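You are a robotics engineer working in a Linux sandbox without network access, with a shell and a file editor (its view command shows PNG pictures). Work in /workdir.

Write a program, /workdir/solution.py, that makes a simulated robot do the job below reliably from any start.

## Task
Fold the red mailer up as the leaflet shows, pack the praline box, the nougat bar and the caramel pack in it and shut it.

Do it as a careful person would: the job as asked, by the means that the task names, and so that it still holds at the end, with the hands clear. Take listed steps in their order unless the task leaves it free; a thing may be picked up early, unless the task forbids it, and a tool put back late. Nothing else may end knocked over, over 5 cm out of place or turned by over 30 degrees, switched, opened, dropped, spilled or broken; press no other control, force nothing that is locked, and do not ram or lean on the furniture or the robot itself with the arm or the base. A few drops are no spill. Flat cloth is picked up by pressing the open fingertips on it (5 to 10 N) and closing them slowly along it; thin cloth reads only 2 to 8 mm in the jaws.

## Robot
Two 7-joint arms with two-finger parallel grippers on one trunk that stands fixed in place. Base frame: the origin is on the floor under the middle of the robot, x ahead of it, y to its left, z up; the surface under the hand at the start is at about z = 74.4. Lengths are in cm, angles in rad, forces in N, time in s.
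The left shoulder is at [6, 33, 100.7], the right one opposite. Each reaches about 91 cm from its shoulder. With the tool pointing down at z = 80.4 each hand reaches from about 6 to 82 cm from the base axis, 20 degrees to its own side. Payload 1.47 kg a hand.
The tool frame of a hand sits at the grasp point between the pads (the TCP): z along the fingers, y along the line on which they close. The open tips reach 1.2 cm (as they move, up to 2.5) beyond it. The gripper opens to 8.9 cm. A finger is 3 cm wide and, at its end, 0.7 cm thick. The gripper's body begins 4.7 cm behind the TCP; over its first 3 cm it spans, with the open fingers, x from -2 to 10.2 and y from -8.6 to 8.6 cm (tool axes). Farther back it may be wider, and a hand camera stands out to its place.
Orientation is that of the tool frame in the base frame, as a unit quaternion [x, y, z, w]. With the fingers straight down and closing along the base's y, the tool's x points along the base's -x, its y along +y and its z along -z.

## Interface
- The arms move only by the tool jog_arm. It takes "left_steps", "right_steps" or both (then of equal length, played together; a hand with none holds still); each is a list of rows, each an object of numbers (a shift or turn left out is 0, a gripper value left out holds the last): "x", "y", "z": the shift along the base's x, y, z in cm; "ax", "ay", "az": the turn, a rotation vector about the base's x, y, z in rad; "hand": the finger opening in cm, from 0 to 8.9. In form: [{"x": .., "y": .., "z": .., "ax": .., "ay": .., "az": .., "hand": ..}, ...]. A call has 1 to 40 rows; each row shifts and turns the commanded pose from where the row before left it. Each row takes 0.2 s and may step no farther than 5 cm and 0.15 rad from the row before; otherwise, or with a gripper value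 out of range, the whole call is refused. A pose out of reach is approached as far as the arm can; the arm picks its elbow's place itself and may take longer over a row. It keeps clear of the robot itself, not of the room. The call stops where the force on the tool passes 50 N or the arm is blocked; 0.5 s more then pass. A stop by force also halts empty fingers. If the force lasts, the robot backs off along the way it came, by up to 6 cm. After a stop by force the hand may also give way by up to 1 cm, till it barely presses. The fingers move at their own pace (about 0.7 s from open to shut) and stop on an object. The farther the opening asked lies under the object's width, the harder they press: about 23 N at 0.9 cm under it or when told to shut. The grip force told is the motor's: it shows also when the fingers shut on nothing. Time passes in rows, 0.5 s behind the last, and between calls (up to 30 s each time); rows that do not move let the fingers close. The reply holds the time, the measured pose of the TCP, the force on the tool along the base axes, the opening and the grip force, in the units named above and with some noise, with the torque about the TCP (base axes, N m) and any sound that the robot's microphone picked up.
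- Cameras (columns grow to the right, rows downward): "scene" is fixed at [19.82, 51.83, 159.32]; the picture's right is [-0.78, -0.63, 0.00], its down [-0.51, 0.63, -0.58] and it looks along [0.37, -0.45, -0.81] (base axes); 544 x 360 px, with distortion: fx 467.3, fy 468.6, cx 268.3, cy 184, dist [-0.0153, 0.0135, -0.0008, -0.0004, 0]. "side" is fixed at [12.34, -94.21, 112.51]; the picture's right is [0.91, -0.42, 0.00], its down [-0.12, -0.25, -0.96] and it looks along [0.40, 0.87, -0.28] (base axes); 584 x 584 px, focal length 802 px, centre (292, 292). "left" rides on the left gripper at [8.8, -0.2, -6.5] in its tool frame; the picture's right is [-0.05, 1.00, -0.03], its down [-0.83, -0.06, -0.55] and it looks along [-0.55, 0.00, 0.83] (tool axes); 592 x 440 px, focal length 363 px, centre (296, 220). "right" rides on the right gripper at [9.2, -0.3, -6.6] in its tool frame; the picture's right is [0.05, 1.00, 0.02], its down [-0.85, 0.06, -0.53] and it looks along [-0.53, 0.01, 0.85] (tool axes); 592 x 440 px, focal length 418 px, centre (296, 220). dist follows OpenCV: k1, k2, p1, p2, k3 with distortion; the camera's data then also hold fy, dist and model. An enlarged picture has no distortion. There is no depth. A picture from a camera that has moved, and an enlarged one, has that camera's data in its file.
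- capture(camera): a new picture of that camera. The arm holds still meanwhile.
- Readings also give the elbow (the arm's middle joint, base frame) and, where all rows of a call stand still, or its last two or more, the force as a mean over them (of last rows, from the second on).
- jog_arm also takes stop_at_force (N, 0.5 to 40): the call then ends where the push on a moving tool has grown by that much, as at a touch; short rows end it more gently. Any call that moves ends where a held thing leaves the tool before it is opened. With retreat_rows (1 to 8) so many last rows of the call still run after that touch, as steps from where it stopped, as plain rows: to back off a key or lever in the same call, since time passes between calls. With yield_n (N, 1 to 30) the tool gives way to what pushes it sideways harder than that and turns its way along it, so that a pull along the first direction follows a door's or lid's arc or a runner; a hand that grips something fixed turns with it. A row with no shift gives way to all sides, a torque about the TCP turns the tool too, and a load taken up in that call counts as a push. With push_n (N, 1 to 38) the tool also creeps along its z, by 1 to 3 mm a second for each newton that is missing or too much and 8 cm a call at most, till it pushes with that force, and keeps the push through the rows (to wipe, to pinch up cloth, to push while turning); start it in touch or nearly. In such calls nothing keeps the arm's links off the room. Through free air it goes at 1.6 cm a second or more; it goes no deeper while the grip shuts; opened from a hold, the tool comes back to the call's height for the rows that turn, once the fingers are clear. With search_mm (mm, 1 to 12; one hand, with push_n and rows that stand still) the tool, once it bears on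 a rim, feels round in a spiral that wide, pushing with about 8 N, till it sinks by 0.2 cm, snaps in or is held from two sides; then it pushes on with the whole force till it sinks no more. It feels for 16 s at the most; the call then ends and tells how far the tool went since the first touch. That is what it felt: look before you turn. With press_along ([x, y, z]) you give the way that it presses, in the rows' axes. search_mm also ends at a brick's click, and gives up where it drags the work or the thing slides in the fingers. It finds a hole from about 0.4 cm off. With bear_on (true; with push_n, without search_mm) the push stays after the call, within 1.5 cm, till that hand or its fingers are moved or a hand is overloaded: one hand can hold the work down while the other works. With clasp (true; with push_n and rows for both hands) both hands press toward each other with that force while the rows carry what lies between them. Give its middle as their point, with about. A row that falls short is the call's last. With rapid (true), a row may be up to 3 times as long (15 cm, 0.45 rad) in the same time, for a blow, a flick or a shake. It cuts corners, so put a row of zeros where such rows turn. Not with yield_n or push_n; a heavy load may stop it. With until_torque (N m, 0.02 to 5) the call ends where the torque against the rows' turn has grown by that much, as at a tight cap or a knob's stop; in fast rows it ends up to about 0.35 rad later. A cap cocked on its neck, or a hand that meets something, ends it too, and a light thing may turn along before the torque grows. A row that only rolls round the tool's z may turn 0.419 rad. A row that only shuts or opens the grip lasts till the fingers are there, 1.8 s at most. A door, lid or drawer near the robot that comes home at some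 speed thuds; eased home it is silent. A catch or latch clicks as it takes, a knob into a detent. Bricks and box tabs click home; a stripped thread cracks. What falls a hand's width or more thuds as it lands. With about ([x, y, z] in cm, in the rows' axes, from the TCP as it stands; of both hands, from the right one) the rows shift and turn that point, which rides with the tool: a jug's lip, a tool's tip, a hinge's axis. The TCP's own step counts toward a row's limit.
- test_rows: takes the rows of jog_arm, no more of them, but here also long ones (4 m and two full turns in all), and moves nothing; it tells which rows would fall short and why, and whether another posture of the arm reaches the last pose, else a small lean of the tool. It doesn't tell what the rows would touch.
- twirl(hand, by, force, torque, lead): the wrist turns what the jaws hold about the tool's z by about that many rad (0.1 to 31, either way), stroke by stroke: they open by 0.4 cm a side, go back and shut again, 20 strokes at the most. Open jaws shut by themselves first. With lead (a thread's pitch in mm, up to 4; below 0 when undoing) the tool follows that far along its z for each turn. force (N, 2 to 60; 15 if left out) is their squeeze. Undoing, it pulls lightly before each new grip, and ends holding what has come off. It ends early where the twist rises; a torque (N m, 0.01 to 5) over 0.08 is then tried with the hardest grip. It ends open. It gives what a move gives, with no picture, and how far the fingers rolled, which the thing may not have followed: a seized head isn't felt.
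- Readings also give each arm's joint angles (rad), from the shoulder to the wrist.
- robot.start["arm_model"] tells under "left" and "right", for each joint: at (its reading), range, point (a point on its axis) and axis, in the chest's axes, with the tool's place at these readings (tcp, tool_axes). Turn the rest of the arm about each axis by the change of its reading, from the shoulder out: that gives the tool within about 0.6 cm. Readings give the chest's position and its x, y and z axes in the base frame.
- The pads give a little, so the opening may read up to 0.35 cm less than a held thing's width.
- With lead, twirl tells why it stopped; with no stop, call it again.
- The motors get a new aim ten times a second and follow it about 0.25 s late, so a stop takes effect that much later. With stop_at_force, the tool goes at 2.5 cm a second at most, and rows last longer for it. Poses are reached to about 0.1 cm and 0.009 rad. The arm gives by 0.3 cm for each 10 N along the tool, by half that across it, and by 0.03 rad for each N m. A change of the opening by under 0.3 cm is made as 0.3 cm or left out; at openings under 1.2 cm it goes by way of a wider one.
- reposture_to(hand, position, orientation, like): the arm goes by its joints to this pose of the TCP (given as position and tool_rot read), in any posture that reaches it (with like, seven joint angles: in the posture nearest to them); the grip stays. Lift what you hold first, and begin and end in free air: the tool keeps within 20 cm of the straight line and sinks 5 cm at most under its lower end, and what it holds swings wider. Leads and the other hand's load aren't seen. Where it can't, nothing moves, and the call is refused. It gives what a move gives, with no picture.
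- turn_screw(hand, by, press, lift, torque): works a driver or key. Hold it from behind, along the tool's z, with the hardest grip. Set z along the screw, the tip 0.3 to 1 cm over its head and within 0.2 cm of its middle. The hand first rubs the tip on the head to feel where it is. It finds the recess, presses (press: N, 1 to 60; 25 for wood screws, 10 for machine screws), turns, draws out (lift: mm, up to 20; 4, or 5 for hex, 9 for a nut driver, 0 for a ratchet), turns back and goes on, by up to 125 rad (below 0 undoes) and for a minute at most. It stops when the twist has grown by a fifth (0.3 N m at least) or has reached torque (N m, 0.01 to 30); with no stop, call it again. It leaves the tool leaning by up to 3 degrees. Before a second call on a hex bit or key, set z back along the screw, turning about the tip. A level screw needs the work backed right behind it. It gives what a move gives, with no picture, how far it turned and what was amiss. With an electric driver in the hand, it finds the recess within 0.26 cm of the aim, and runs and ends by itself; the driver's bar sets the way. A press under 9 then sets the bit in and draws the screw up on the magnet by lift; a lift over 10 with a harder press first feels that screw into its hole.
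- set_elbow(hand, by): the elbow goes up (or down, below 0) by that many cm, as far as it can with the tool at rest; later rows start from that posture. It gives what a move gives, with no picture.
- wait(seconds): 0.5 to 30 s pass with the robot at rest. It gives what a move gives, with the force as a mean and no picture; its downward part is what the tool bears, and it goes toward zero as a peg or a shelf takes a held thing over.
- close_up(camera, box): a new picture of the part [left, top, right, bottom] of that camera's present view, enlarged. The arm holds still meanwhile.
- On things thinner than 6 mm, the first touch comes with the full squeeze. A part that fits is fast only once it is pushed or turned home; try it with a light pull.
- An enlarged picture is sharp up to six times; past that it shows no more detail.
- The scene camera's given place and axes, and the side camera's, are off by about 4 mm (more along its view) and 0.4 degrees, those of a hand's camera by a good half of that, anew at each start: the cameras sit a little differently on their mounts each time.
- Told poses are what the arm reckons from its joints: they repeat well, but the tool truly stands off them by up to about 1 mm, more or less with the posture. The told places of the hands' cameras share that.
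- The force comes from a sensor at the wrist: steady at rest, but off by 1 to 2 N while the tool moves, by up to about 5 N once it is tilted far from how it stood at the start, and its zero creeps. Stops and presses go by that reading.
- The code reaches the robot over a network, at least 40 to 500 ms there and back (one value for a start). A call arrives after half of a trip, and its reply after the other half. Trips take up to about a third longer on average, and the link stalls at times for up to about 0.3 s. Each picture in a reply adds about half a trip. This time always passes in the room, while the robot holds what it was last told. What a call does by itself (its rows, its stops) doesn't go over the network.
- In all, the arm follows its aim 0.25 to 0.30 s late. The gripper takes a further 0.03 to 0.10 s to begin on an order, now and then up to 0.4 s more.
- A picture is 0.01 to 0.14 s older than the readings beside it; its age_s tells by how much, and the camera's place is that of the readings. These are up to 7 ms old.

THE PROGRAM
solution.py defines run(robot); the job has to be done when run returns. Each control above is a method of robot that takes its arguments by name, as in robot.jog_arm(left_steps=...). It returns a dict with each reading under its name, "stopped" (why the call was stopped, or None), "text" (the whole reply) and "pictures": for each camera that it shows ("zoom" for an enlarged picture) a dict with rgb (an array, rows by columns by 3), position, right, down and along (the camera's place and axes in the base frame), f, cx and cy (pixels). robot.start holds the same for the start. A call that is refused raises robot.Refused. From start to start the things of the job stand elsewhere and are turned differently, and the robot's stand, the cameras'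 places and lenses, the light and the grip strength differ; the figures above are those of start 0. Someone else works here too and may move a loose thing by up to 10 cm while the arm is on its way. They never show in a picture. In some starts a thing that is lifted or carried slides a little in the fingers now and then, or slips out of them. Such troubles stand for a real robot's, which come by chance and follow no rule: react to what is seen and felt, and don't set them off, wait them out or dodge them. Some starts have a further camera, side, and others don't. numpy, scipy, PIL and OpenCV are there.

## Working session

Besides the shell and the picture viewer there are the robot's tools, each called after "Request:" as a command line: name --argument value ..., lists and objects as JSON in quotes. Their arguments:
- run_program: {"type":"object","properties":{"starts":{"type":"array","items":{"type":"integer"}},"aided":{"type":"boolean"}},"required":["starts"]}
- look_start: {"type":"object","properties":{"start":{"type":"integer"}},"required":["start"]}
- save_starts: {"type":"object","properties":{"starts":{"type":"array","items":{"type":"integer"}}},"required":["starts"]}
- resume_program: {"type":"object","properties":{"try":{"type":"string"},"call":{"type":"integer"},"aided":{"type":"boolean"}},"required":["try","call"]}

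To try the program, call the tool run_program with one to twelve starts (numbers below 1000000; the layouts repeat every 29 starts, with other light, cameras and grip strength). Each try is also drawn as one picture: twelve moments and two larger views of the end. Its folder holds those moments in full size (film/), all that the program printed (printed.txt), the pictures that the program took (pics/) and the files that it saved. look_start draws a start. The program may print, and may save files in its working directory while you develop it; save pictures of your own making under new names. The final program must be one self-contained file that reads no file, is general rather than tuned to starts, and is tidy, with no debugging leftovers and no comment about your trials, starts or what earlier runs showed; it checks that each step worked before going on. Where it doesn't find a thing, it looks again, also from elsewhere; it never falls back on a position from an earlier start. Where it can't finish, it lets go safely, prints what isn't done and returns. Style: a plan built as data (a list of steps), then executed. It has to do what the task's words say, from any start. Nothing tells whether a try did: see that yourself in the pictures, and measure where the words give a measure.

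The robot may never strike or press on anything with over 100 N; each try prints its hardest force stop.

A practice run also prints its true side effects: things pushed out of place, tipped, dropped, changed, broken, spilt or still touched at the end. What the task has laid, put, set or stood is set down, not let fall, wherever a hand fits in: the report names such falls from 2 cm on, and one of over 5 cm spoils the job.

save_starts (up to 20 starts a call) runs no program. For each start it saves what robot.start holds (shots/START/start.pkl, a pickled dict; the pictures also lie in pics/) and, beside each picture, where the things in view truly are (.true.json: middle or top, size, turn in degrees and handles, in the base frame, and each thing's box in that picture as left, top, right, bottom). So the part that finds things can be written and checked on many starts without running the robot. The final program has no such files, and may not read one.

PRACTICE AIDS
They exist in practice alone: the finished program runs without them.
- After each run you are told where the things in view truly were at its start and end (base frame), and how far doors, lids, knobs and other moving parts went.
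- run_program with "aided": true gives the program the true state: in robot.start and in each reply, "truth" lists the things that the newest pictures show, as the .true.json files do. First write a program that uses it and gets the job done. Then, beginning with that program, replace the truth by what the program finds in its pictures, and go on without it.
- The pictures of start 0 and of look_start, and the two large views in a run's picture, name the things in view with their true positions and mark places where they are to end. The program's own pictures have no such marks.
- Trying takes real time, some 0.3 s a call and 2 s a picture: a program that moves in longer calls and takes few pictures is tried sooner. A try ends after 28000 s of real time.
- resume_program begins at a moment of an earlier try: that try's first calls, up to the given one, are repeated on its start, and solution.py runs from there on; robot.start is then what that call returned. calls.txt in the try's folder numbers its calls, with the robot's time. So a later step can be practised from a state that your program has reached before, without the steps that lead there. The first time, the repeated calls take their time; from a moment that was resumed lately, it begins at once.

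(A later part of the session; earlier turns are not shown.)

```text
truly, parts that move: red mailer back wall turns from 90 (shut) to 0 (open) degrees: -0 at the start, -0.1 to 132.1 on the way, 90.8 at the end; red mailer left back ear turns from 90 (shut) to 0 (open) degrees: 0 at the start, 0 to 154.1 on the way, 89.5 at the end; red mailer lid turns from 90 (shut) to 0 (open) degrees: -0 at the start, -10.3 to 91.5 on the way, 91.5 at the end; red mailer right back ear turns from 90 (shut) to 0 (open) degrees: 0 at the start, -4.2 to 155.9 on the way, 89.5 at the end; red mailer left outer wall turns from 90 (shut) to 0 (open) degrees: -0 at the start, -0 to 90.4 on the way, 89.6 at the end; red mailer right outer wall turns from 90 (shut) to 0 (open) degrees: -0 at the start, -6.4 to 90.5 on the way, 89.6 at the end; red mailer left lid wing turns from 90 (shut) to 0 (open) degrees: 0 at the start, 0 to 169 on the way, 100.8 at the end; red mailer front wall turns from 90 (shut) to 0 (open) degrees: 0 at the start, 0 to 132.5 on the way, 89.4 at the end
The mailer is folded, packed and shut.

start 192: the program ran to its end; ended at 1583 s after 667 calls; force stops 0; side effects: none; picture: runs/122_start192/film.png
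truly, at the start (base frame, cm): red mailer middle [62.4, 24.1, 74.8], turned 133.0 degrees; praline box middle [46.5, -10.6, 75.5], turned -65.0 degrees; red mailer inside top [62.2, 23.8, 75.0], turned 133.0 degrees; nougat bar middle [69.1, -3.5, 75.5], turned 137.0 degrees; caramel pack middle [67.6, -22.6, 75.5], turned -126.0 degrees; red mailer right back ear middle [47.8, 26.4, 74.8], turned to 0.0 degrees (shut 90.0, open 0.0); red mailer right lid wing middle [41.5, 19.4, 74.8], turned to 0.0 degrees (shut 90.0, open 0.0); red mailer right outer wall middle [53.8, 33.5, 74.8], turned to -0.0 degrees (shut 90.0, open 0.0); red mailer right wall top middle [51.2, 36.3, 74.8], turned to 0.0 degrees (shut 90.0, open 0.0); red mailer back wall middle [55.6, 17.7, 74.8], turned to -0.0 degrees (shut 90.0, open 0.0); red mailer right inner wall middle [48.7, 39.0, 74.8], turned to 0.0 degrees (shut 90.0, open 0.0); red mailer lid middle [48.8, 11.5, 74.8], turned to -0.0 degrees (shut 90.0, open 0.0); red mailer tuck flap middle [42.3, 5.5, 74.8], turned to -0.0 degrees (shut 90.0, open 0.0); red mailer right front ear middle [61.3, 38.9, 74.8], turned to -0.0 degrees (shut 90.0, open 0.0); red mailer left lid wing middle [56.1, 3.6, 74.8], turned to 0.0 degrees (shut 90.0, open 0.0); red mailer front wall middle [69.3, 30.4, 74.8], turned to 0.0 degrees (shut 90.0, open 0.0)
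truly, at the end (base frame, cm): red mailer middle [53.3, 22.1, 74.8], turned -104.0 degrees; praline box middle [53.7, 21.8, 75.8], turned 166.0 degrees; red mailer inside top [53.7, 22.0, 75.0], turned -104.0 degrees; nougat bar middle [52.2, 22.2, 77.4], turned 75.0 degrees; caramel pack middle [52.0, 22.1, 79.1], turned -105.0 degrees; red mailer right wall top middle [51.2, 13.3, 81.7], turned to 86.3 degrees (shut 90.0, open 0.0); red mailer left wall top middle [55.4, 30.9, 81.7], turned to 91.8 degrees (shut 90.0, open 0.0); red mailer right outer wall middle [51.1, 13.0, 78.3], turned to 89.6 degrees (shut 90.0, open 0.0); red mailer left outer wall middle [55.5, 31.2, 78.3], turned to 89.6 degrees (shut 90.0, open 0.0); red mailer right front ear middle [48.0, 14.1, 78.2], turned to 89.5 degrees (shut 90.0, open 0.0); red mailer right lid wing middle [51.6, 14.6, 78.9], turned to 100.8 degrees (shut 90.0, open 0.0); red mailer left lid wing middle [55.2, 29.6, 78.9], turned to 99.3 degrees (shut 90.0, open 0.0); red mailer right inner wall middle [51.3, 13.7, 78.4], turned to 93.1 degrees (shut 90.0, open 0.0); red mailer left front ear middle [52.2, 31.6, 78.2], turned to 89.5 degrees (shut 90.0, open 0.0); red mailer left inner wall middle [55.3, 30.5, 78.3], turned to 87.7 degrees (shut 90.0, open 0.0); red mailer left back ear middle [58.5, 30.1, 78.1], turned to 89.5 degrees (shut 90.0, open 0.0)
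truly, parts that move: red mailer right back ear turns from 90 (shut) to 0 (open) degrees: 0 at the start, -3.4 to 153.3 on the way, 89.5 at the end; red mailer right lid wing turns from 90 (shut) to 0 (open) degrees: 0 at the start, -5.2 to 169.3 on the way, 100.8 at the end; red mailer right outer wall turns from 90 (shut) to 0 (open) degrees: -0 at the start, -3.9 to 90.5 on the way, 89.6 at the end; red mailer right wall top turns from 90 (shut) to 0 (open) degrees: 0 at the start, -3.6 to 88.2 on the way, 86.3 at the end; red mailer back wall turns from 90 (shut) to 0 (open) degrees: -0 at the start, -0.1 to 131.7 on the way, 90.8 at the end; red mailer right inner wall turns from 90 (shut) to 0 (open) degrees: 0 at the start, 0 to 131.9 on the way, 93.1 at the end; red mailer lid turns from 90 (shut) to 0 (open) degrees: -0 at the start, -9.3 to 91.5 on the way, 91.5 at the end; red mailer tuck flap turns from 90 (shut) to 0 (open) degrees: -0 at the start, -0 to 112 on the way, 88.1 at the end
The mailer is folded, packed and shut.

start 45: the program ran to its end; ended at 1175 s after 554 calls; force stops 0; side effects: none; picture: runs/122_start45/film.png
truly, at the start (base frame, cm): red mailer middle [46.7, 27.3, 73.9], turned -105.0 degrees; praline box middle [63.2, -2.4, 74.7], turned -23.0 degrees; red mailer inside top [47.1, 27.2, 74.1], turned -105.0 degrees; nougat bar middle [44.4, -19.5, 74.7], turned 85.0 degrees; caramel pack middle [73.6, -8.9, 74.6], turned 14.0 degrees; red mailer front wall middle [37.7, 29.6, 73.9], turned to 0.0 degrees (shut 90.0, open 0.0); red mailer right front ear middle [34.8, 18.3, 73.9], turned to -0.0 degrees (shut 90.0, open 0.0); red mailer right outer wall middle [43.4, 14.9, 73.9], turned to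 -0.0 degrees (shut 90.0, open 0.0); red mailer right wall top middle [42.5, 11.2, 73.9], turned to 0.0 degrees (shut 90.0, open 0.0); red mailer left front ear middle [40.7, 40.8, 73.9], turned to -0.0 degrees (shut 90.0, open 0.0); red mailer back wall middle [55.7, 24.9, 73.9], turned to -0.0 degrees (shut 90.0, open 0.0); red mailer right inner wall middle [41.5, 7.6, 73.9], turned to 0.0 degrees (shut 90.0, open 0.0); red mailer right back ear middle [52.7, 13.7, 73.9], turned to 0.0 degrees (shut 90.0, open 0.0); red mailer left outer wall middle [49.9, 39.6, 73.9], turned to -0.0 degrees (shut 90.0, open 0.0); red mailer left wall top middle [50.9, 43.3, 73.9], turned to 0.0 degrees (shut 90.0, open 0.0); red mailer left back ear middle [58.5, 36.2, 73.9], turned to 0.0 degrees (shut 90.0, open 0.0)
truly, at the end (base frame, cm): red mailer middle [45.3, 27.8, 73.9], turned -100.0 degrees; praline box middle [45.6, 27.6, 75.0], turned 170.0 degrees; red mailer inside top [45.7, 27.7, 74.1], turned -100.0 degrees; nougat bar middle [44.0, 28.0, 76.7], turned 80.0 degrees; caramel pack middle [44.0, 27.9, 78.4], turned 79.0 degrees; red mailer left wall top middle [46.8, 36.7, 80.9], turned to 89.4 degrees (shut 90.0, open 0.0); red mailer right wall top middle [43.8, 18.9, 80.9], turned to 89.3 degrees (shut 90.0, open 0.0); red mailer left outer wall middle [46.8, 37.0, 77.4], turned to 89.6 degrees (shut 90.0, open 0.0); red mailer right outer wall middle [43.7, 18.6, 77.4], turned to 89.6 degrees (shut 90.0, open 0.0); red mailer right front ear middle [40.5, 19.5, 77.3], turned to 89.5 degrees (shut 90.0, open 0.0); red mailer left lid wing middle [46.7, 35.3, 78.1], turned to 101.9 degrees (shut 90.0, open 0.0); red mailer right lid wing middle [44.1, 20.1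, 78.1], turned to 100.4 degrees (shut 90.0, open 0.0); red mailer left front ear middle [43.6, 37.2, 77.3], turned to 89.5 degrees (shut 90.0, open 0.0); red mailer left inner wall middle [46.7, 36.3, 77.5], turned to 90.1 degrees (shut 90.0, open 0.0); red mailer right inner wall middle [43.8, 19.3, 77.5], turned to 90.1 degrees (shut 90.0, open 0.0); red mailer left back ear middle [50.0, 36.1, 77.2], turned to 89.5 degrees (shut 90.0, open 0.0)
truly, parts that move: red mailer front wall turns from 90 (shut) to 0 (open) degrees: 0 at the start, 0 to 132.8 on the way, 89.8 at the end; red mailer right front ear turns from 90 (shut) to 0 (open) degrees: -0 at the start, -0 to 157.1 on the way, 89.5 at the end; red mailer right outer wall turns from 90 (shut) to 0 (open) degrees: -0 at the start, -5.6 to 90.5 on the way, 89.6 at the end; red mailer right wall top turns from 90 (shut) to 0 (open) degrees: 0 at the start, -3.1 to 91.3 on the way, 89.3 at the end; red mailer left front ear turns from 90 (shut) to 0 (open) degrees: -0 at the start, -2 to 158.4 on the way, 89.5 at the end; red mailer back wall turns from 90 (shut) to 0 (open) degrees: -0 at the start, -0.1 to 132.3 on the way, 90.6 at the end; red mailer right inner wall turns from 90 (shut) to 0 (open) degrees: 0 at the start, 0 to 130.1 on the way, 90.1 at the end; red mailer right back ear turns from 90 (shut) to 0 (open) degrees: 0 at the start, -3.5 to 153.4 on the way, 89.5 at the end
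Could not pack the praline box: stopped in row 6 (right hand): the held thing left the tool; the commanded pose is now the measured one
The mailer is folded, packed and shut.

start 49: the program ran to its end; ended at 1207 s after 545 calls; force stops 0; side effects: none; picture: runs/122_start49/film.png
truly, at the start (base frame, cm): red mailer middle [43.1, 7.5, 74.9], turned -73.0 degrees; praline box middle [66.5, -16.9, 75.6], turned 9.0 degrees; red mailer inside top [43.4, 7.7, 75.1], turned -73.0 degrees; nougat bar middle [47.9, -33.7, 75.6], turned -19.0 degrees; caramel pack middle [43.5, -22.9, 75.6], turned 58.0 degrees; red mailer right inner wall middle [49.0, -11.9, 74.9], turned to 0.0 degrees (shut 90.0, open 0.0); red mailer right wall top middle [47.9, -8.3, 74.9], turned to 0.0 degrees (shut 90.0, open 0.0); red mailer right front ear middle [37.6, -6.3, 74.9], turned to -0.0 degrees (shut 90.0, open 0.0); red mailer right outer wall middle [46.8, -4.7, 74.9], turned to -0.0 degrees (shut 90.0, open 0.0); red mailer front wall middle [34.1, 4.8, 74.9], turned to 0.0 degrees (shut 90.0, open 0.0); red mailer left front ear middle [30.9, 16.0, 74.9], turned to -0.0 degrees (shut 90.0, open 0.0); red mailer back wall middle [52.0, 10.3, 74.9], turned to -0.0 degrees (shut 90.0, open 0.0); red mailer left outer wall middle [39.3, 19.8, 74.9], turned to -0.0 degrees (shut 90.0, open 0.0); red mailer right back ear middle [55.2, -0.9, 74.9], turned to 0.0 degrees (shut 90.0, open 0.0); red mailer left wall top middle [38.2, 23.4, 74.9], turned to 0.0 degrees (shut 90.0, open 0.0); red mailer left back ear middle [48.5, 21.3, 74.9], turned to 0.0 degrees (shut 90.0, open 0.0)
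truly, at the end (base frame, cm): red mailer middle [46.0, 8.0, 74.9], turned -73.0 degrees; praline box middle [46.2, 8.0, 75.9], turned 17.0 degrees; red mailer inside top [46.4, 8.2, 75.1], turned -73.0 degrees; nougat bar middle [44.9, 7.5, 77.6], turned -74.0 degrees; caramel pack middle [44.7, 7.7, 79.3], turned 106.0 degrees; red mailer right wall top middle [48.6, -0.6, 81.8], turned to 89.1 degrees (shut 90.0, open 0.0); red mailer left wall top middle [43.4, 16.7, 81.8], turned to 89.9 degrees (shut 90.0, open 0.0); red mailer right outer wall middle [48.7, -0.9, 78.4], turned to 89.6 degrees (shut 90.0, open 0.0); red mailer left outer wall middle [43.3, 17.0, 78.4], turned to 89.6 degrees (shut 90.0, open 0.0); red mailer right front ear middle [45.5, -1.5, 78.3], turned to 89.5 degrees (shut 90.0, open 0.0); red mailer right lid wing middle [48.4, 0.7, 79.1], turned to 101.3 degrees (shut 90.0, open 0.0); red mailer left lid wing middle [43.9, 15.5, 79.1], turned to 101.1 degrees (shut 90.0, open 0.0); red mailer left front ear middle [40.2, 15.7, 78.3], turned to 89.5 degrees (shut 90.0, open 0.0); red mailer right inner wall middle [48.5, -0.2, 78.4], turned to 90.3 degrees (shut 90.0, open 0.0); red mailer left inner wall middle [43.5, 16.3, 78.4], turned to 89.5 degrees (shut 90.0, open 0.0); red mailer left back ear middle [46.4, 17.6, 78.2], turned to 89.5 degrees (shut 90.0, open 0.0)
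truly, parts that move: red mailer right inner wall turns from 90 (shut) to 0 (open) degrees: 0 at the start, 0 to 128.7 on the way, 90.3 at the end; red mailer right wall top turns from 90 (shut) to 0 (open) degrees: 0 at the start, -2.7 to 91.4 on the way, 89.1 at the end; red mailer right front ear turns from 90 (shut) to 0 (open) degrees: -0 at the start, -0 to 156.7 on the way, 89.5 at the end; red mailer right outer wall turns from 90 (shut) to 0 (open) degrees: -0 at the start, -5.1 to 90.5 on the way, 89.6 at the end; red mailer front wall turns from 90 (shut) to 0 (open) degrees: 0 at the start, 0 to 132.5 on the way, 89.4 at the end; red mailer left front ear turns from 90 (shut) to 0 (open) degrees: -0 at the start, -1.8 to 156.8 on the way, 89.5 at the end; red mailer back wall turns from 90 (shut) to 0 (open) degrees: -0 at the start, -0.1 to 131.9 on the way, 90.8 at the end; red mailer left outer wall turns from 90 (shut) to 0 (open) degrees: -0 at the start, -0 to 90.5 on the way, 89.6 at the end
The mailer is folded, packed and shut.

start 50: the program ran to its end; ended at 1194 s after 513 calls; force stops 0; side effects: none; picture: runs/122_start50/film.png
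truly, at the start (base frame, cm): red mailer middle [40.7, 17.6, 75.1], turned -88.0 degrees; praline box middle [51.8, -16.4, 75.9], turned 20.0 degrees; red mailer inside top [41.1, 17.6, 75.3], turned -88.0 degrees; nougat bar middle [57.5, -6.8, 75.8], turned 168.0 degrees; caramel pack middle [33.4, -13.8, 75.8], turned 86.0 degrees; red mailer back wall middle [50.1, 17.8, 75.1], turned to -0.0 degrees (shut 90.0, open 0.0); red mailer front wall middle [31.4, 17.3, 75.1], turned to 0.0 degrees (shut 90.0, open 0.0); red mailer right outer wall middle [41.1, 4.8, 75.1], turned to -0.0 degrees (shut 90.0, open 0.0); red mailer left outer wall middle [40.4, 30.4, 75.1], turned to -0.0 degrees (shut 90.0, open 0.0); red mailer right back ear middle [50.3, 6.2, 75.1], turned to 0.0 degrees (shut 90.0, open 0.0); red mailer left back ear middle [49.6, 29.5, 75.1], turned to 0.0 degrees (shut 90.0, open 0.0); red mailer right inner wall middle [41.3, -2.7, 75.1], turned to 0.0 degrees (shut 90.0, open 0.0); red mailer right front ear middle [31.8, 5.7, 75.1], turned to -0.0 degrees (shut 90.0, open 0.0); red mailer left front ear middle [31.2, 29.0, 75.1], turned to -0.0 degrees (shut 90.0, open 0.0); red mailer lid middle [59.3, 18.1, 75.1], turned to -0.0 degrees (shut 90.0, open 0.0); red mailer right wall top middle [41.2, 1.0, 75.1], turned to 0.0 degrees (shut 90.0, open 0.0)
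truly, at the end (base frame, cm): red mailer middle [44.5, 17.4, 75.1], turned -82.0 degrees; praline box middle [45.0, 17.2, 76.2], turned -173.0 degrees; red mailer inside top [44.9, 17.5, 75.3], turned -82.0 degrees; nougat bar middle [43.5, 17.1, 77.9], turned 97.0 degrees; caramel pack middle [43.3, 17.2, 79.5], turned 98.0 degrees; red mailer left wall top middle [43.2, 26.3, 82.0], turned to 89.2 degrees (shut 90.0, open 0.0); red mailer right wall top middle [45.8, 8.5, 82.0], turned to 89.7 degrees (shut 90.0, open 0.0); red mailer left outer wall middle [43.2, 26.7, 78.6], turned to 89.6 degrees (shut 90.0, open 0.0); red mailer left lid wing middle [43.6, 25.0, 79.3], turned to 101.9 degrees (shut 90.0, open 0.0); red mailer left front ear middle [40.0, 25.9, 78.5], turned to 89.5 degrees (shut 90.0, open 0.0); red mailer right outer wall middle [45.8, 8.1, 78.6], turned to 89.6 degrees (shut 90.0, open 0.0); red mailer left inner wall middle [43.3, 25.9, 78.7], turned to 90.2 degrees (shut 90.0, open 0.0); red mailer right front ear middle [42.5, 8.0, 78.5], turned to 89.5 degrees (shut 90.0, open 0.0); red mailer right lid wing middle [45.7, 9.7, 79.3], turned to 100.1 degrees (shut 90.0, open 0.0); red mailer right inner wall middle [45.7, 8.8, 78.6], turned to 89.7 degrees (shut 90.0, open 0.0); red mailer left back ear middle [46.4, 26.8, 78.4], turned to 89.5 degrees (shut 90.0, open 0.0)
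truly, parts that move: red mailer back wall turns from 90 (shut) to 0 (open) degrees: -0 at the start, -0.1 to 132.1 on the way, 90.8 at the end; red mailer front wall turns from 90 (shut) to 0 (open) degrees: 0 at the start, 0 to 133 on the way, 89.6 at the end; red mailer right outer wall turns from 90 (shut) to 0 (open) degrees: -0 at the start, -5.4 to 90.5 on the way, 89.6 at the end; red mailer left outer wall turns from 90 (shut) to 0 (open) degrees: -0 at the start, -0 to 90.4 on the way, 89.6 at the end; red mailer right back ear turns from 90 (shut) to 0 (open) degrees: 0 at the start, -4 to 153.4 on the way, 89.5 at the end; red mailer left back ear turns from 90 (shut) to 0 (open) degrees: 0 at the start, 0 to 155.3 on the way, 89.5 at the end; red mailer right inner wall turns from 90 (shut) to 0 (open) degrees: 0 at the start, 0 to 130.4 on the way, 89.7 at the end; red mailer right front ear turns from 90 (shut) to 0 (open) degrees: -0 at the start, -0 to 155.9 on the way, 89.5 at the end
The mailer is folded, packed and shut.

start 53: the program ran to its end; ended at 1291 s after 587 calls; force stops 0; side effects: none; picture: runs/122_start53/film.png
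truly, at the start (base frame, cm): red mailer middle [38.0, 3.5, 73.9], turned -74.0 degrees; praline box middle [56.2, -14.0, 74.5], turned 167.0 degrees; red mailer inside top [38.4, 3.6, 74.0], turned -74.0 degrees; nougat bar middle [34.4, -21.8, 74.5], turned -41.0 degrees; caramel pack middle [60.4, -25.4, 74.5], turned -146.0 degrees; red mailer left lid wing middle [52.8, 19.1, 73.9], turned to 0.0 degrees (shut 90.0, open 0.0); red mailer tuck flap middle [64.2, 11.2, 73.9], turned to -0.0 degrees (shut 90.0, open 0.0); red mailer lid middle [55.8, 8.7, 73.9], turned to -0.0 degrees (shut 90.0, open 0.0); red mailer left back ear middle [43.6, 17.3, 73.9], turned to 0.0 degrees (shut 90.0, open 0.0); red mailer back wall middle [47.0, 6.2, 73.9], turned to -0.0 degrees (shut 90.0, open 0.0); mailer leaflet middle [84.2, 9.5, 87.0], turned -89.0 degrees; red mailer right lid wing middle [58.8, -1.6, 73.9], turned to 0.0 degrees (shut 90.0, open 0.0); red mailer right inner wall middle [43.6, -16.0, 73.9], turned to 0.0 degrees (shut 90.0, open 0.0); red mailer right wall top middle [42.6, -12.4, 73.9], turned to 0.0 degrees (shut 90.0, open 0.0); red mailer right back ear middle [50.1, -5.1, 73.9], turned to 0.0 degrees (shut 90.0, open 0.0); red mailer left outer wall middle [34.4, 15.8, 73.9], turned to -0.0 degrees (shut 90.0, open 0.0)
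truly, at the end (base frame, cm): red mailer middle [40.9, 1.1, 73.9], turned -80.0 degrees; praline box middle [41.3, 1.1, 74.8], turned 9.0 degrees; red mailer inside top [41.3, 1.2, 74.0], turned -80.0 degrees; nougat bar middle [39.8, 0.9, 76.3], turned -81.0 degrees; caramel pack middle [39.7, 0.8, 77.9], turned 99.0 degrees; red mailer left wall top middle [39.4, 10.0, 80.8], turned to 86.1 degrees (shut 90.0, open 0.0); red mailer right wall top middle [42.4, -7.8, 80.8], turned to 91.4 degrees (shut 90.0, open 0.0); red mailer left outer wall middle [39.3, 10.4, 77.3], turned to 89.6 degrees (shut 90.0, open 0.0); red mailer left lid wing middle [39.8, 8.7, 78.0], turned to 101.5 degrees (shut 90.0, open 0.0); red mailer right outer wall middle [42.5, -8.1, 77.3], turned to 89.6 degrees (shut 90.0, open 0.0); red mailer left front ear middle [36.1, 9.5, 77.2], turned to 89.5 degrees (shut 90.0, open 0.0); red mailer left inner wall middle [39.5, 9.6, 77.4], turned to 93.3 degrees (shut 90.0, open 0.0); red mailer right front ear middle [39.2, -8.3, 77.2], turned to 89.5 degrees (shut 90.0, open 0.0); red mailer right lid wing middle [42.4, -6.4, 78.0], turned to 100.7 degrees (shut 90.0, open 0.0); red mailer right inner wall middle [42.4, -7.4, 77.3], turned to 88.0 degrees (shut 90.0, open 0.0); red mailer left back ear middle [42.6, 10.6, 77.1], turned to 89.5 degrees (shut 90.0, open 0.0)
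truly, parts that move: red mailer left lid wing turns from 90 (shut) to 0 (open) degrees: 0 at the start, 0 to 170.3 on the way, 101.5 at the end; red mailer tuck flap turns from 90 (shut) to 0 (open) degrees: -0 at the start, -0 to 112.9 on the way, 88.1 at the end; red mailer lid turns from 90 (shut) to 0 (open) degrees: -0 at the start, -10.8 to 91.5 on the way, 91.5 at the end; red mailer left back ear turns from 90 (shut) to 0 (open) degrees: 0 at the start, 0 to 155.4 on the way, 89.5 at the end; red mailer back wall turns from 90 (shut) to 0 (open) degrees: -0 at the start, -0.1 to 132.1 on the way, 90.8 at the end; red mailer right lid wing turns from 90 (shut) to 0 (open) degrees: 0 at the start, -6.3 to 168.5 on the way, 100.7 at the end; red mailer right inner wall turns from 90 (shut) to 0 (open) degrees: 0 at the start, 0 to 129.9 on the way, 88 at the end; red mailer right wall top turns from 90 (shut) to 0 (open) degrees: 0 at the start, -2.2 to 93.5 on the way, 91.4 at the end
Could not pack the nougat bar: stopped in row 5 (right hand): the held thing left the tool; the commanded pose is now the measured one
The mailer is folded, packed and shut.

start 54: the program ran to its end; ended at 1177 s after 539 calls; force stops 0; side effects: none; picture: runs/122_start54/film.png
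truly, at the start (base frame, cm): red mailer middle [49.8, 17.1, 75.0], turned -101.0 degrees; praline box middle [37.5, -28.0, 75.7], turned 48.0 degrees; red mailer inside top [50.2, 17.0, 75.1], turned -101.0 degrees; nougat bar middle [57.5, -9.6, 75.7], turned -123.0 degrees; caramel pack middle [66.8, -21.6, 75.7], turned -87.0 degrees; red mailer front wall middle [40.7, 18.9, 75.0], turned to 0.0 degrees (shut 90.0, open 0.0); red mailer right front ear middle [38.5, 7.5, 75.0], turned to -0.0 degrees (shut 90.0, open 0.0); red mailer right outer wall middle [47.3, 4.5, 75.0], turned to -0.0 degrees (shut 90.0, open 0.0); red mailer right wall top middle [46.6, 0.8, 75.0], turned to 0.0 degrees (shut 90.0, open 0.0); red mailer back wall middle [59.0, 15.2, 75.0], turned to -0.0 degrees (shut 90.0, open 0.0); red mailer right back ear middle [56.6, 3.9, 75.0], turned to 0.0 degrees (shut 90.0, open 0.0); red mailer right inner wall middle [45.8, -2.8, 75.0], turned to 0.0 degrees (shut 90.0, open 0.0); red mailer left front ear middle [43.1, 30.3, 75.0], turned to -0.0 degrees (shut 90.0, open 0.0); red mailer left outer wall middle [52.3, 29.6, 75.0], turned to -0.0 degrees (shut 90.0, open 0.0); red mailer left back ear middle [61.1, 26.7, 75.0], turned to 0.0 degrees (shut 90.0, open 0.0); red mailer left wall top middle [53.1, 33.3, 75.0], turned to 0.0 degrees (shut 90.0, open 0.0)
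truly, at the end (base frame, cm): red mailer middle [51.1, 17.7, 75.0], turned -96.0 degrees; praline box middle [51.3, 17.6, 76.0], turned 174.0 degrees; red mailer inside top [51.5, 17.6, 75.1], turned -96.0 degrees; nougat bar middle [50.0, 18.3, 77.7], turned -96.0 degrees; caramel pack middle [49.8, 17.7, 79.4], turned -96.0 degrees; red mailer right wall top middle [50.2, 8.7, 81.9], turned to 86.5 degrees (shut 90.0, open 0.0); red mailer left wall top middle [52.1, 26.6, 81.9], turned to 92.2 degrees (shut 90.0, open 0.0); red mailer right outer wall middle [50.2, 8.3, 78.5], turned to 89.6 degrees (shut 90.0, open 0.0); red mailer left outer wall middle [52.1, 27.0, 78.5], turned to 89.6 degrees (shut 90.0, open 0.0); red mailer right front ear middle [46.9, 9.0, 78.3], turned to 89.5 degrees (shut 90.0, open 0.0); red mailer right lid wing middle [50.5, 9.9, 79.1], turned to 100.4 degrees (shut 90.0, open 0.0); red mailer left lid wing middle [52.1, 25.3, 79.1], turned to 100.2 degrees (shut 90.0, open 0.0); red mailer right inner wall middle [50.3, 9.1, 78.5], turned to 92.9 degrees (shut 90.0, open 0.0); red mailer left front ear middle [48.8, 27.0, 78.3], turned to 89.5 degrees (shut 90.0, open 0.0); red mailer left inner wall middle [52.0, 26.2, 78.5], turned to 87.2 degrees (shut 90.0, open 0.0); red mailer left back ear middle [55.3, 26.3, 78.3], turned to 89.5 degrees (shut 90.0, open 0.0)
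truly, parts that move: red mailer front wall turns from 90 (shut) to 0 (open) degrees: 0 at the start, 0 to 132.8 on the way, 89.4 at the end; red mailer right front ear turns from 90 (shut) to 0 (open) degrees: -0 at the start, -0 to 157.8 on the way, 89.5 at the end; red mailer right outer wall turns from 90 (shut) to 0 (open) degrees: -0 at the start, -5.8 to 90.5 on the way, 89.6 at the end; red mailer right wall top turns from 90 (shut) to 0 (open) degrees: 0 at the start, -3.1 to 88.7 on the way, 86.5 at the end; red mailer back wall turns from 90 (shut) to 0 (open) degrees: -0 at the start, -0.1 to 132.3 on the way, 90.8 at the end; red mailer right back ear turns from 90 (shut) to 0 (open) degrees: 0 at the start, -3.5 to 153.5 on the way, 89.5 at the end; red mailer right inner wall turns from 90 (shut) to 0 (open) degrees: 0 at the start, 0 to 129.8 on the way, 92.9 at the end; red mailer left front ear turns from 90 (shut) to 0 (open) degrees: -0 at the start, -2.1 to 157.1 on the way, 89.5 at the end
The mailer is folded, packed and shut.

start 55: the program ran to its end; ended at 1270 s after 613 calls; force stops 0; side effects: none; picture: runs/122_start55/film.png
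truly, at the start (base frame, cm): red mailer middle [37.8, 12.7, 73.3], turned -49.0 degrees; praline box middle [26.7, -13.5, 73.9], turned -46.0 degrees; red mailer inside top [38.1, 13.0, 73.4], turned -49.0 degrees; nougat bar middle [41.2, -22.6, 73.9], turned 27.0 degrees; caramel pack middle [54.9, -28.8, 73.9], turned 57.0 degrees; mailer leaflet middle [81.2, 13.5, 86.4], turned -87.0 degrees; red mailer right lid wing middle [58.9, 16.7, 73.3], turned to 0.0 degrees (shut 90.0, open 0.0); red mailer tuck flap middle [58.5, 30.6, 73.3], turned to -0.0 degrees (shut 90.0, open 0.0); red mailer lid middle [51.8, 24.8, 73.3], turned to -0.0 degrees (shut 90.0, open 0.0); red mailer right back ear middle [52.3, 9.9, 73.3], turned to 0.0 degrees (shut 90.0, open 0.0); red mailer back wall middle [44.9, 18.8, 73.3], turned to -0.0 degrees (shut 90.0, open 0.0); red mailer left lid wing middle [44.8, 33.0, 73.3], turned to 0.0 degrees (shut 90.0, open 0.0); red mailer right outer wall middle [46.1, 3.0, 73.3], turned to -0.0 degrees (shut 90.0, open 0.0); red mailer right wall top middle [48.6, 0.1, 73.3], turned to 0.0 degrees (shut 90.0, open 0.0); red mailer right inner wall middle [51.0, -2.7, 73.3], turned to 0.0 degrees (shut 90.0, open 0.0); red mailer right front ear middle [38.4, -2.1, 73.3], turned to -0.0 degrees (shut 90.0, open 0.0)
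truly, at the end (base frame, cm): red mailer middle [40.6, 12.5, 73.3], turned -83.0 degrees; praline box middle [41.0, 12.7, 74.2], turned 6.0 degrees; red mailer inside top [41.0, 12.6, 73.4], turned -83.0 degrees; nougat bar middle [39.4, 12.5, 75.8], turned 97.0 degrees; caramel pack middle [39.4, 12.6, 77.3], turned 97.0 degrees; red mailer right wall top middle [41.7, 3.6, 80.2], turned to 90.1 degrees (shut 90.0, open 0.0); red mailer left wall top middle [39.6, 21.5, 80.2], turned to 90.7 degrees (shut 90.0, open 0.0); red mailer right outer wall middle [41.8, 3.2, 76.7], turned to 89.6 degrees (shut 90.0, open 0.0); red mailer right front ear middle [38.5, 3.2, 76.6], turned to 89.5 degrees (shut 90.0, open 0.0); red mailer left outer wall middle [39.5, 21.8, 76.7], turned to 89.6 degrees (shut 90.0, open 0.0); red mailer right lid wing middle [41.7, 4.9, 77.4], turned to 102.2 degrees (shut 90.0, open 0.0); red mailer left lid wing middle [39.9, 20.2, 77.4], turned to 100.9 degrees (shut 90.0, open 0.0); red mailer right inner wall middle [41.7, 3.9, 76.8], turned to 89.3 degrees (shut 90.0, open 0.0); red mailer left front ear middle [36.3, 21.1, 76.6], turned to 89.5 degrees (shut 90.0, open 0.0); red mailer left inner wall middle [39.6, 21.1, 76.8], turned to 88.7 degrees (shut 90.0, open 0.0); red mailer left back ear middle [42.8, 21.8, 76.5], turned to 89.5 degrees (shut 90.0, open 0.0)
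truly, parts that move: red mailer right lid wing turns from 90 (shut) to 0 (open) degrees: 0 at the start, -5.5 to 171.3 on the way, 102.2 at the end; red mailer tuck flap turns from 90 (shut) to 0 (open) degrees: -0 at the start, -0 to 112.7 on the way, 88.1 at the end; red mailer lid turns from 90 (shut) to 0 (open) degrees: -0 at the start, -9.8 to 91.5 on the way, 91.5 at the end; red mailer right back ear turns from 90 (shut) to 0 (open) degrees: 0 at the start, -3.7 to 154.2 on the way, 89.5 at the end; red mailer back wall turns from 90 (shut) to 0 (open) degrees: -0 at the start, -0.1 to 132.2 on the way, 90.8 at the end; red mailer left lid wing turns from 90 (shut) to 0 (open) degrees: 0 at the start, 0 to 169.3 on the way, 100.9 at the end; red mailer right outer wall turns from 90 (shut) to 0 (open) degrees: -0 at the start, -4.5 to 90.5 on the way, 89.6 at the end; red mailer right wall top turns from 90 (shut) to 0 (open) degrees: 0 at the start, -2.9 to 92.3 on the way, 90.1 at the end
The mailer is folded, packed and shut.

start 56: the program ran to its end; ended at 1256 s after 624 calls; force stops 2, the hardest at 56 N; side effects: none; picture: runs/122_start56/film.png
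truly, at the start (base frame, cm): red mailer middle [41.6, 23.3, 74.5], turned -68.0 degrees; praline box middle [45.2, -12.0, 75.1], turned -139.0 degrees; red mailer inside top [42.0, 23.4, 74.6], turned -68.0 degrees; nougat bar middle [60.6, -12.1, 75.1], turned -8.0 degrees; caramel pack middle [61.6, 0.9, 75.2], turned -11.0 degrees; red mailer right inner wall middle [49.3, 4.5, 74.5], turned to 0.0 degrees (shut 90.0, open 0.0); red mailer front wall middle [33.0, 19.8, 74.5], turned to 0.0 degrees (shut 90.0, open 0.0); red mailer back wall middle [50.3, 26.8, 74.5], turned to -0.0 degrees (shut 90.0, open 0.0); red mailer right wall top middle [47.9, 7.9, 74.5], turned to 0.0 degrees (shut 90.0, open 0.0); red mailer left outer wall middle [36.8, 35.1, 74.5], turned to -0.0 degrees (shut 90.0, open 0.0); red mailer right outer wall middle [46.5, 11.4, 74.5], turned to -0.0 degrees (shut 90.0, open 0.0); red mailer left front ear middle [28.7, 30.6, 74.5], turned to -0.0 degrees (shut 90.0, open 0.0); red mailer right front ear middle [37.5, 9.0, 74.5], turned to -0.0 degrees (shut 90.0, open 0.0); red mailer left back ear middle [45.7, 37.6, 74.5], turned to 0.0 degrees (shut 90.0, open 0.0); red mailer right back ear middle [54.5, 16.0, 74.5], turned to 0.0 degrees (shut 90.0, open 0.0); red mailer left wall top middle [35.3, 38.7, 74.5], turned to 0.0 degrees (shut 90.0, open 0.0)
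truly, at the end (base frame, cm): red mailer middle [41.8, 24.1, 74.5], turned -72.0 degrees; praline box middle [41.9, 24.1, 75.4], turned 18.0 degrees; red mailer inside top [42.2, 24.2, 74.6], turned -72.0 degrees; nougat bar middle [40.7, 23.6, 77.0], turned -71.0 degrees; caramel pack middle [40.6, 23.7, 78.7], turned -71.0 degrees; red mailer left wall top middle [39.0, 32.7, 81.4], turned to 90.1 degrees (shut 90.0, open 0.0); red mailer right wall top middle [44.7, 15.5, 81.4], turned to 90.7 degrees (shut 90.0, open 0.0); red mailer left outer wall middle [38.9, 33.0, 77.9], turned to 89.6 degrees (shut 90.0, open 0.0); red mailer right outer wall middle [44.8, 15.2, 77.9], turned to 89.6 degrees (shut 90.0, open 0.0); red mailer left lid wing middle [39.5, 31.5, 78.6], turned to 99.7 degrees (shut 90.0, open 0.0); red mailer right lid wing middle [44.4, 16.8, 78.6], turned to 100.1 degrees (shut 90.0, open 0.0); red mailer right front ear middle [41.5, 14.5, 77.8], turned to 89.5 degrees (shut 90.0, open 0.0); red mailer left front ear middle [35.9, 31.6, 77.8], turned to 89.5 degrees (shut 90.0, open 0.0); red mailer left inner wall middle [39.1, 32.3, 78.0], turned to 89.4 degrees (shut 90.0, open 0.0); red mailer right inner wall middle [44.5, 15.9, 78.0], turned to 88.7 degrees (shut 90.0, open 0.0); red mailer left back ear middle [42.1, 33.7, 77.7], turned to 89.5 degrees (shut 90.0, open 0.0)
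truly, parts that move: red mailer right inner wall turns from 90 (shut) to 0 (open) degrees: 0 at the start, 0 to 133.6 on the way, 88.7 at the end; red mailer front wall turns from 90 (shut) to 0 (open) degrees: 0 at the start, 0 to 132.6 on the way, 89.4 at the end; red mailer back wall turns from 90 (shut) to 0 (open) degrees: -0 at the start, -0.1 to 132.3 on the way, 90.8 at the end; red mailer right wall top turns from 90 (shut) to 0 (open) degrees: 0 at the start, -4.6 to 92.7 on the way, 90.7 at the end; red mailer left outer wall turns from 90 (shut) to 0 (open) degrees: -0 at the start, -0 to 90.4 on the way, 89.6 at the end; red mailer right outer wall turns from 90 (shut) to 0 (open) degrees: -0 at the start, -5 to 90.5 on the way, 89.6 at the end; red mailer left front ear turns from 90 (shut) to 0 (open) degrees: -0 at the start, -1.8 to 157.4 on the way, 89.5 at the end; red mailer right front ear turns from 90 (shut) to 0 (open) degrees: -0 at the start, -0 to 158.1 on the way, 89.5 at the end
Could not raise the right side wall: stopped in row 2 (left hand): the force on the tool passed its limit at 50 N (the readings are from after the stop); the commanded pose is now the measured one
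Could not raise the right side wall: stopped in row 3 (left hand): the force on the tool passed its limit at 56 N (the readings are from after the stop); the commanded pose is now the measured one
The mailer is folded, packed and shut.

start 57: the program ran to its end; ended at 1161 s after 557 calls; force stops 0; side effects: none; picture: runs/122_start57/film.png
truly, at the start (base frame, cm): red mailer middle [52.1, 6.4, 74.9], turned 23.0 degrees; praline box middle [69.5, -14.3, 75.6], turned -120.0 degrees; red mailer inside top [52.0, 6.8, 75.1], turned 23.0 degrees; nougat bar middle [36.8, -22.3, 75.6], turned -150.0 degrees; caramel pack middle [49.3, -27.4, 75.5], turned 41.0 degrees; red mailer left back ear middle [37.9, 10.5, 74.9], turned to 0.0 degrees (shut 90.0, open 0.0); red mailer left outer wall middle [40.3, 1.5, 74.9], turned to -0.0 degrees (shut 90.0, open 0.0); red mailer left front ear middle [45.0, -6.5, 74.9], turned to -0.0 degrees (shut 90.0, open 0.0); red mailer left wall top middle [36.8, 0.0, 74.9], turned to -0.0 degrees (shut 90.0, open 0.0); red mailer left lid wing middle [35.0, 19.4, 74.9], turned to 0.0 degrees (shut 90.0, open 0.0); red mailer back wall middle [48.5, 15.1, 74.9], turned to -0.0 degrees (shut 90.0, open 0.0); red mailer left inner wall middle [33.4, -1.4, 74.9], turned to 0.0 degrees (shut 90.0, open 0.0); red mailer lid middle [45.0, 23.6, 74.9], turned to -0.0 degrees (shut 90.0, open 0.0); blue t-shirt middle [52.0, -57.0, 77.0], its own corners (two of the hem, then the upper outer ends) [[46.7, -58.7, 75.1], [52.4, -56.4, 75.0], [54.5, -63.5, 74.9], [48.9, -45.1, 74.9]], the middle of its top edge [56.9, -54.0, 75.0], 22% lying open; red mailer front wall middle [55.7, -2.2, 74.9], turned to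 0.0 degrees (shut 90.0, open 0.0); red mailer tuck flap middle [41.6, 31.7, 74.9], turned to -0.0 degrees (shut 90.0, open 0.0)
truly, at the end (base frame, cm): red mailer middle [52.4, 11.6, 74.9], turned -72.0 degrees; praline box middle [52.8, 11.5, 75.9], turned 17.0 degrees; red mailer inside top [52.7, 11.7, 75.1], turned -72.0 degrees; nougat bar middle [51.3, 11.0, 77.6], turned 106.0 degrees; caramel pack middle [51.1, 11.2, 79.1], turned 106.0 degrees; red mailer left wall top middle [49.6, 20.2, 81.8], turned to 91.1 degrees (shut 90.0, open 0.0); red mailer right wall top middle [55.1, 3.0, 81.8], turned to 91.5 degrees (shut 90.0, open 0.0); red mailer left outer wall middle [49.5, 20.5, 78.4], turned to 89.6 degrees (shut 90.0, open 0.0); red mailer left lid wing middle [50.2, 19.0, 79.1], turned to 100.1 degrees (shut 90.0, open 0.0); red mailer right outer wall middle [55.2, 2.7, 78.4], turned to 89.6 degrees (shut 90.0, open 0.0); red mailer left front ear middle [46.5, 19.2, 78.3], turned to 89.5 degrees (shut 90.0, open 0.0); red mailer right front ear middle [52.0, 2.0, 78.3], turned to 89.5 degrees (shut 90.0, open 0.0); red mailer left inner wall middle [49.7, 19.8, 78.4], turned to 88.3 degrees (shut 90.0, open 0.0); red mailer right lid wing middle [54.9, 4.2, 79.1], turned to 100.3 degrees (shut 90.0, open 0.0); red mailer right inner wall middle [55.0, 3.3, 78.4], turned to 87.9 degrees (shut 90.0, open 0.0); red mailer left back ear middle [52.7, 21.1, 78.2], turned to 89.5 degrees (shut 90.0, open 0.0)
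truly, parts that move: red mailer left back ear turns from 90 (shut) to 0 (open) degrees: 0 at the start, 0 to 154.1 on the way, 89.5 at the end; red mailer left outer wall turns from 90 (shut) to 0 (open) degrees: -0 at the start, -0 to 90.8 on the way, 89.6 at the end; red mailer left front ear turns from 90 (shut) to 0 (open) degrees: -0 at the start, -1.7 to 156.8 on the way, 89.5 at the end; red mailer left wall top turns from 90 (shut) to 0 (open) degrees: -0 at the start, -3.1 to 93.5 on the way, 91.1 at the end; red mailer left lid wing turns from 90 (shut) to 0 (open) degrees: 0 at the start, 0 to 167.9 on the way, 100.1 at the end; red mailer back wall turns from 90 (shut) to 0 (open) degrees: -0 at the start, -0.1 to 132.3 on the way, 90.8 at the end; red mailer left inner wall turns from 90 (shut) to 0 (open) degrees: 0 at the start, 0 to 128.7 on the way, 88.3 at the end; red mailer lid turns from 90 (shut) to 0 (open) degrees: -0 at the start, -10.2 to 91.5 on the way, 91.5 at the end
The mailer is folded, packed and shut.
```

View /workdir/runs/122_start56/film.png

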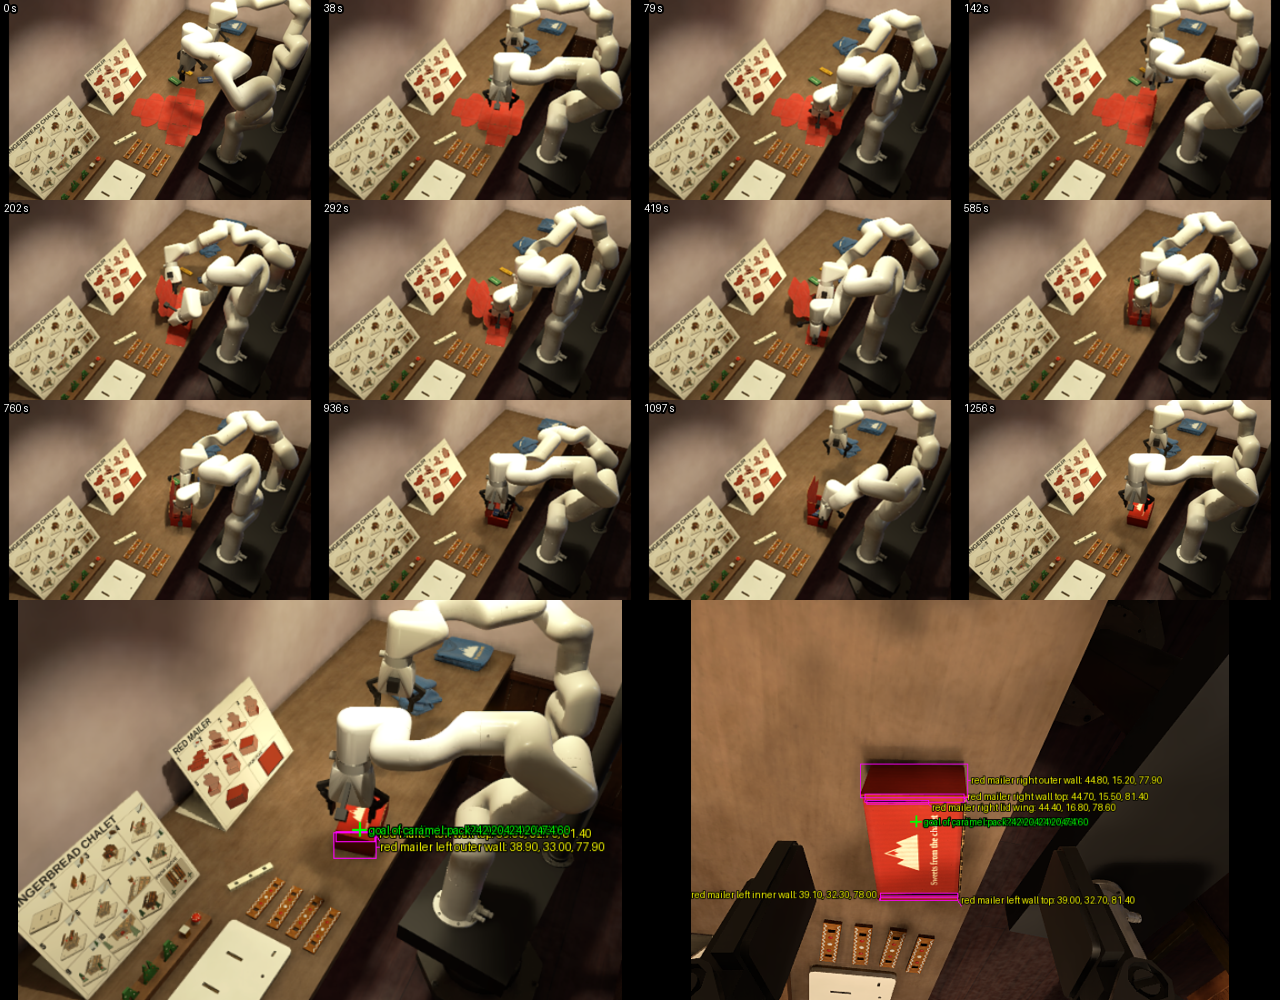

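```bash
cd /workdir && ls runs/122_start56 && grep -n "passed its limit" runs/122_start56/calls.txt | cut -c1-300; grep -n "left the tool" runs/122_start45/calls.txt runs/122_start53/calls.txt | cut -c1-300; grep -n "def hold_floor" -A32 solution.py; grep -n "def raise_side" -A40 solution.py
```

```text
calls.txt
film
film.png
pics
printed.txt
solution.py
664:def hold_floor(job, h):
665-    press_on(job, h, vec(0, 0.5 * h, CARD), 20, 0, 26)
666-
667-
668-def hold_rim(job, h):
669-    press_on(job, h, vec(-1.6, 9.5 * h, RIM), 9, 5, 26)
670-
671-
672-def hold_beside_lid(job, h):
673-    """Leans well out of the lid's way; so slanted, a harder press would squeeze the box out from under the fingers."""
674-    press_on(job, h, vec(0, 10.3 * h, RIM), 22, 8, 9)
675-
676-
677-def side_grip(h):
678-    return tips_at((-2.2, 8.94 * h, 5.2), facing(-U, u=-10), 4.4)
679-
680-
681-def hold_wall(job, h, *then):
682-    """Pinches a finished side wall, which also keeps the box from turning."""
683-    job.travel(h, side_grip(h), *then)
684-    require(0.6 < job.grip(h, 0) < 1.5, "the side wall is not between the fingers")
685-
686-
687-def look_round(job, h):
688-    for u in (8, -10, -2):
689-        job.travel(h, lifted(standby(h, u), 42))
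690-        if job.look(h):
691-            return
692-    raise Trouble("the mailer is not to be seen as it should be by now")
693-
694-
695-def locate(job, h):
696-    """Has that hand find the mailer from beside it, or else from higher up; gives how far it has moved."""
1047:def raise_side(job, h, how):
1048-    """Creases a side's folds, with the inner wall as the handle; a cramped arm then slides the box farther off."""
1049-    lift, relax = side_lift(h)
1050-    hold(job, -h, how)
1051-    take_flap(job, h, 16.92 * h * V, 6.73, 7, lift + relax)
1052-    job.move(h, lift, 1)
1053-    require(has_card(job, h), "the side wall slid out of the fingers")
1054-    job.wait(10)
1055-    job.move(h, relax, 1)
1056-    del job.holds[-h]
1057-    job.rise(-h)
1058-    if h == LEFT:
1059-        shift = max(range(9), key=lambda shift: rolling_leeway(job, shift) - 0.01 * shift)
1060-        job.move(h, [job.shifted(h, shift * U)], 0.7)
1061-        job.frame = job.frame.moved(shift, 0, 0)
1062-    let_go(job, h, 5)
1063-
1064-
1065-def hold_ears(job, h):
1066-    """Stands the fingertips on the top edges of a side's two ears and draws both long walls upright by them.
1067-
1068-    The first draw leaves the fingers near the ears' tips, so they take hold again farther back.
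1069-    """
1070-    above = tips_at((0.3, 9.55 * h, 9), turn(W, 7 * h) @ facing(h * V, v=2 * h), 8.9)
1071-    job.travel(h, above)
1072-    for force, openings in ((6, (7.5, 6, 4.5)), (9, (7.8, 6.7))):
1073-        job.move(h, [lifted(job.shifted(h), above[0][2] + 1), above], 1)
1074-        require(job.touch(h, -3 * W, 4), "the ears are not under the fingers")
1075-        job.push(h, job.shifted(h), force, 3, stay=True)
1076-        for opening in openings:
1077-            job.push(h, job.shifted(h, vec(-0.06, -0.06 * h, 0), opening), force, 3, stay=True)
1078-    require(job.place(h)[2] - tip_reach(job.width(h)) > 5.9, "the fingers slid off the ears")
1079-
1080-
1081-def roll_stroke(h):
1082-    """From beside the inner wall over the top with it, till it hangs down inside."""
1083-    axes, out = facing(-U, u=-14), h * V
1084-    fold = vec(1.6, 9.1 * h, 7.65)
1085-
1086-    def at(t):
1087-        point = fold + 4.8 * (cos(t) * W - sin(t) * out) + CARD / 2 * (cos(t) * out + sin(t) * W)
```

```bash
cd /workdir && grep -n "^TRIES" solution.py; grep -n "def press_on" -B2 -A30 solution.py; grep -n "^def hold(" -A16 solution.py; grep -n -i "stop\b\|stopped\|limit" runs/122_start56/calls.txt | cut -c1-220 | head -60
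```

```text
29:TRIES = 4
652-
653-
654:def press_on(job, h, point, lean, opening, force):
655-    job.travel(h, tips_at(point + 1.3 * W, facing(h * V, v=lean * h), opening))
656-    require(job.touch(h, -2.1 * W, step=0.15), "there is no card under the holding hand")
657-    job.bear_down(h, force)
658-
659-
660-def hold_base(job, h):
661-    press_on(job, h, vec(0, 3 * h, CARD), 20, 5, 26)
662-
663-
664-def hold_floor(job, h):
665-    press_on(job, h, vec(0, 0.5 * h, CARD), 20, 0, 26)
666-
667-
668-def hold_rim(job, h):
669-    press_on(job, h, vec(-1.6, 9.5 * h, RIM), 9, 5, 26)
670-
671-
672-def hold_beside_lid(job, h):
673-    """Leans well out of the lid's way; so slanted, a harder press would squeeze the box out from under the fingers."""
674-    press_on(job, h, vec(0, 10.3 * h, RIM), 22, 8, 9)
675-
676-
677-def side_grip(h):
678-    return tips_at((-2.2, 8.94 * h, 5.2), facing(-U, u=-10), 4.4)
679-
680-
681-def hold_wall(job, h, *then):
682-    """Pinches a finished side wall, which also keeps the box from turning."""
683-    job.travel(h, side_grip(h), *then)
684-    require(0.6 < job.grip(h, 0) < 1.5, "the side wall is not between the fingers")
708:def hold(job, h, how):
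709-    """Pins the mailer with one hand, and has the other look where it now lies."""
710-    for _ in range(3):
711-        if job.holds.get(h) is not how:
712-            if job.holds.get(h) is hold_wall:
713-                park(job, h)
714-            locate(job, -h)
715-            job.holds[h] = how
716-            how(job, h)
717-        if locate(job, -h) < 2:
718-            return
719-        park(job, h)
720-    raise Trouble("the mailer does not stay in its place")
721-
722-
723-def feel_card(job, h, axes):
724-    """Touches the flat card with the outer finger; gives the height of its upper face."""
```

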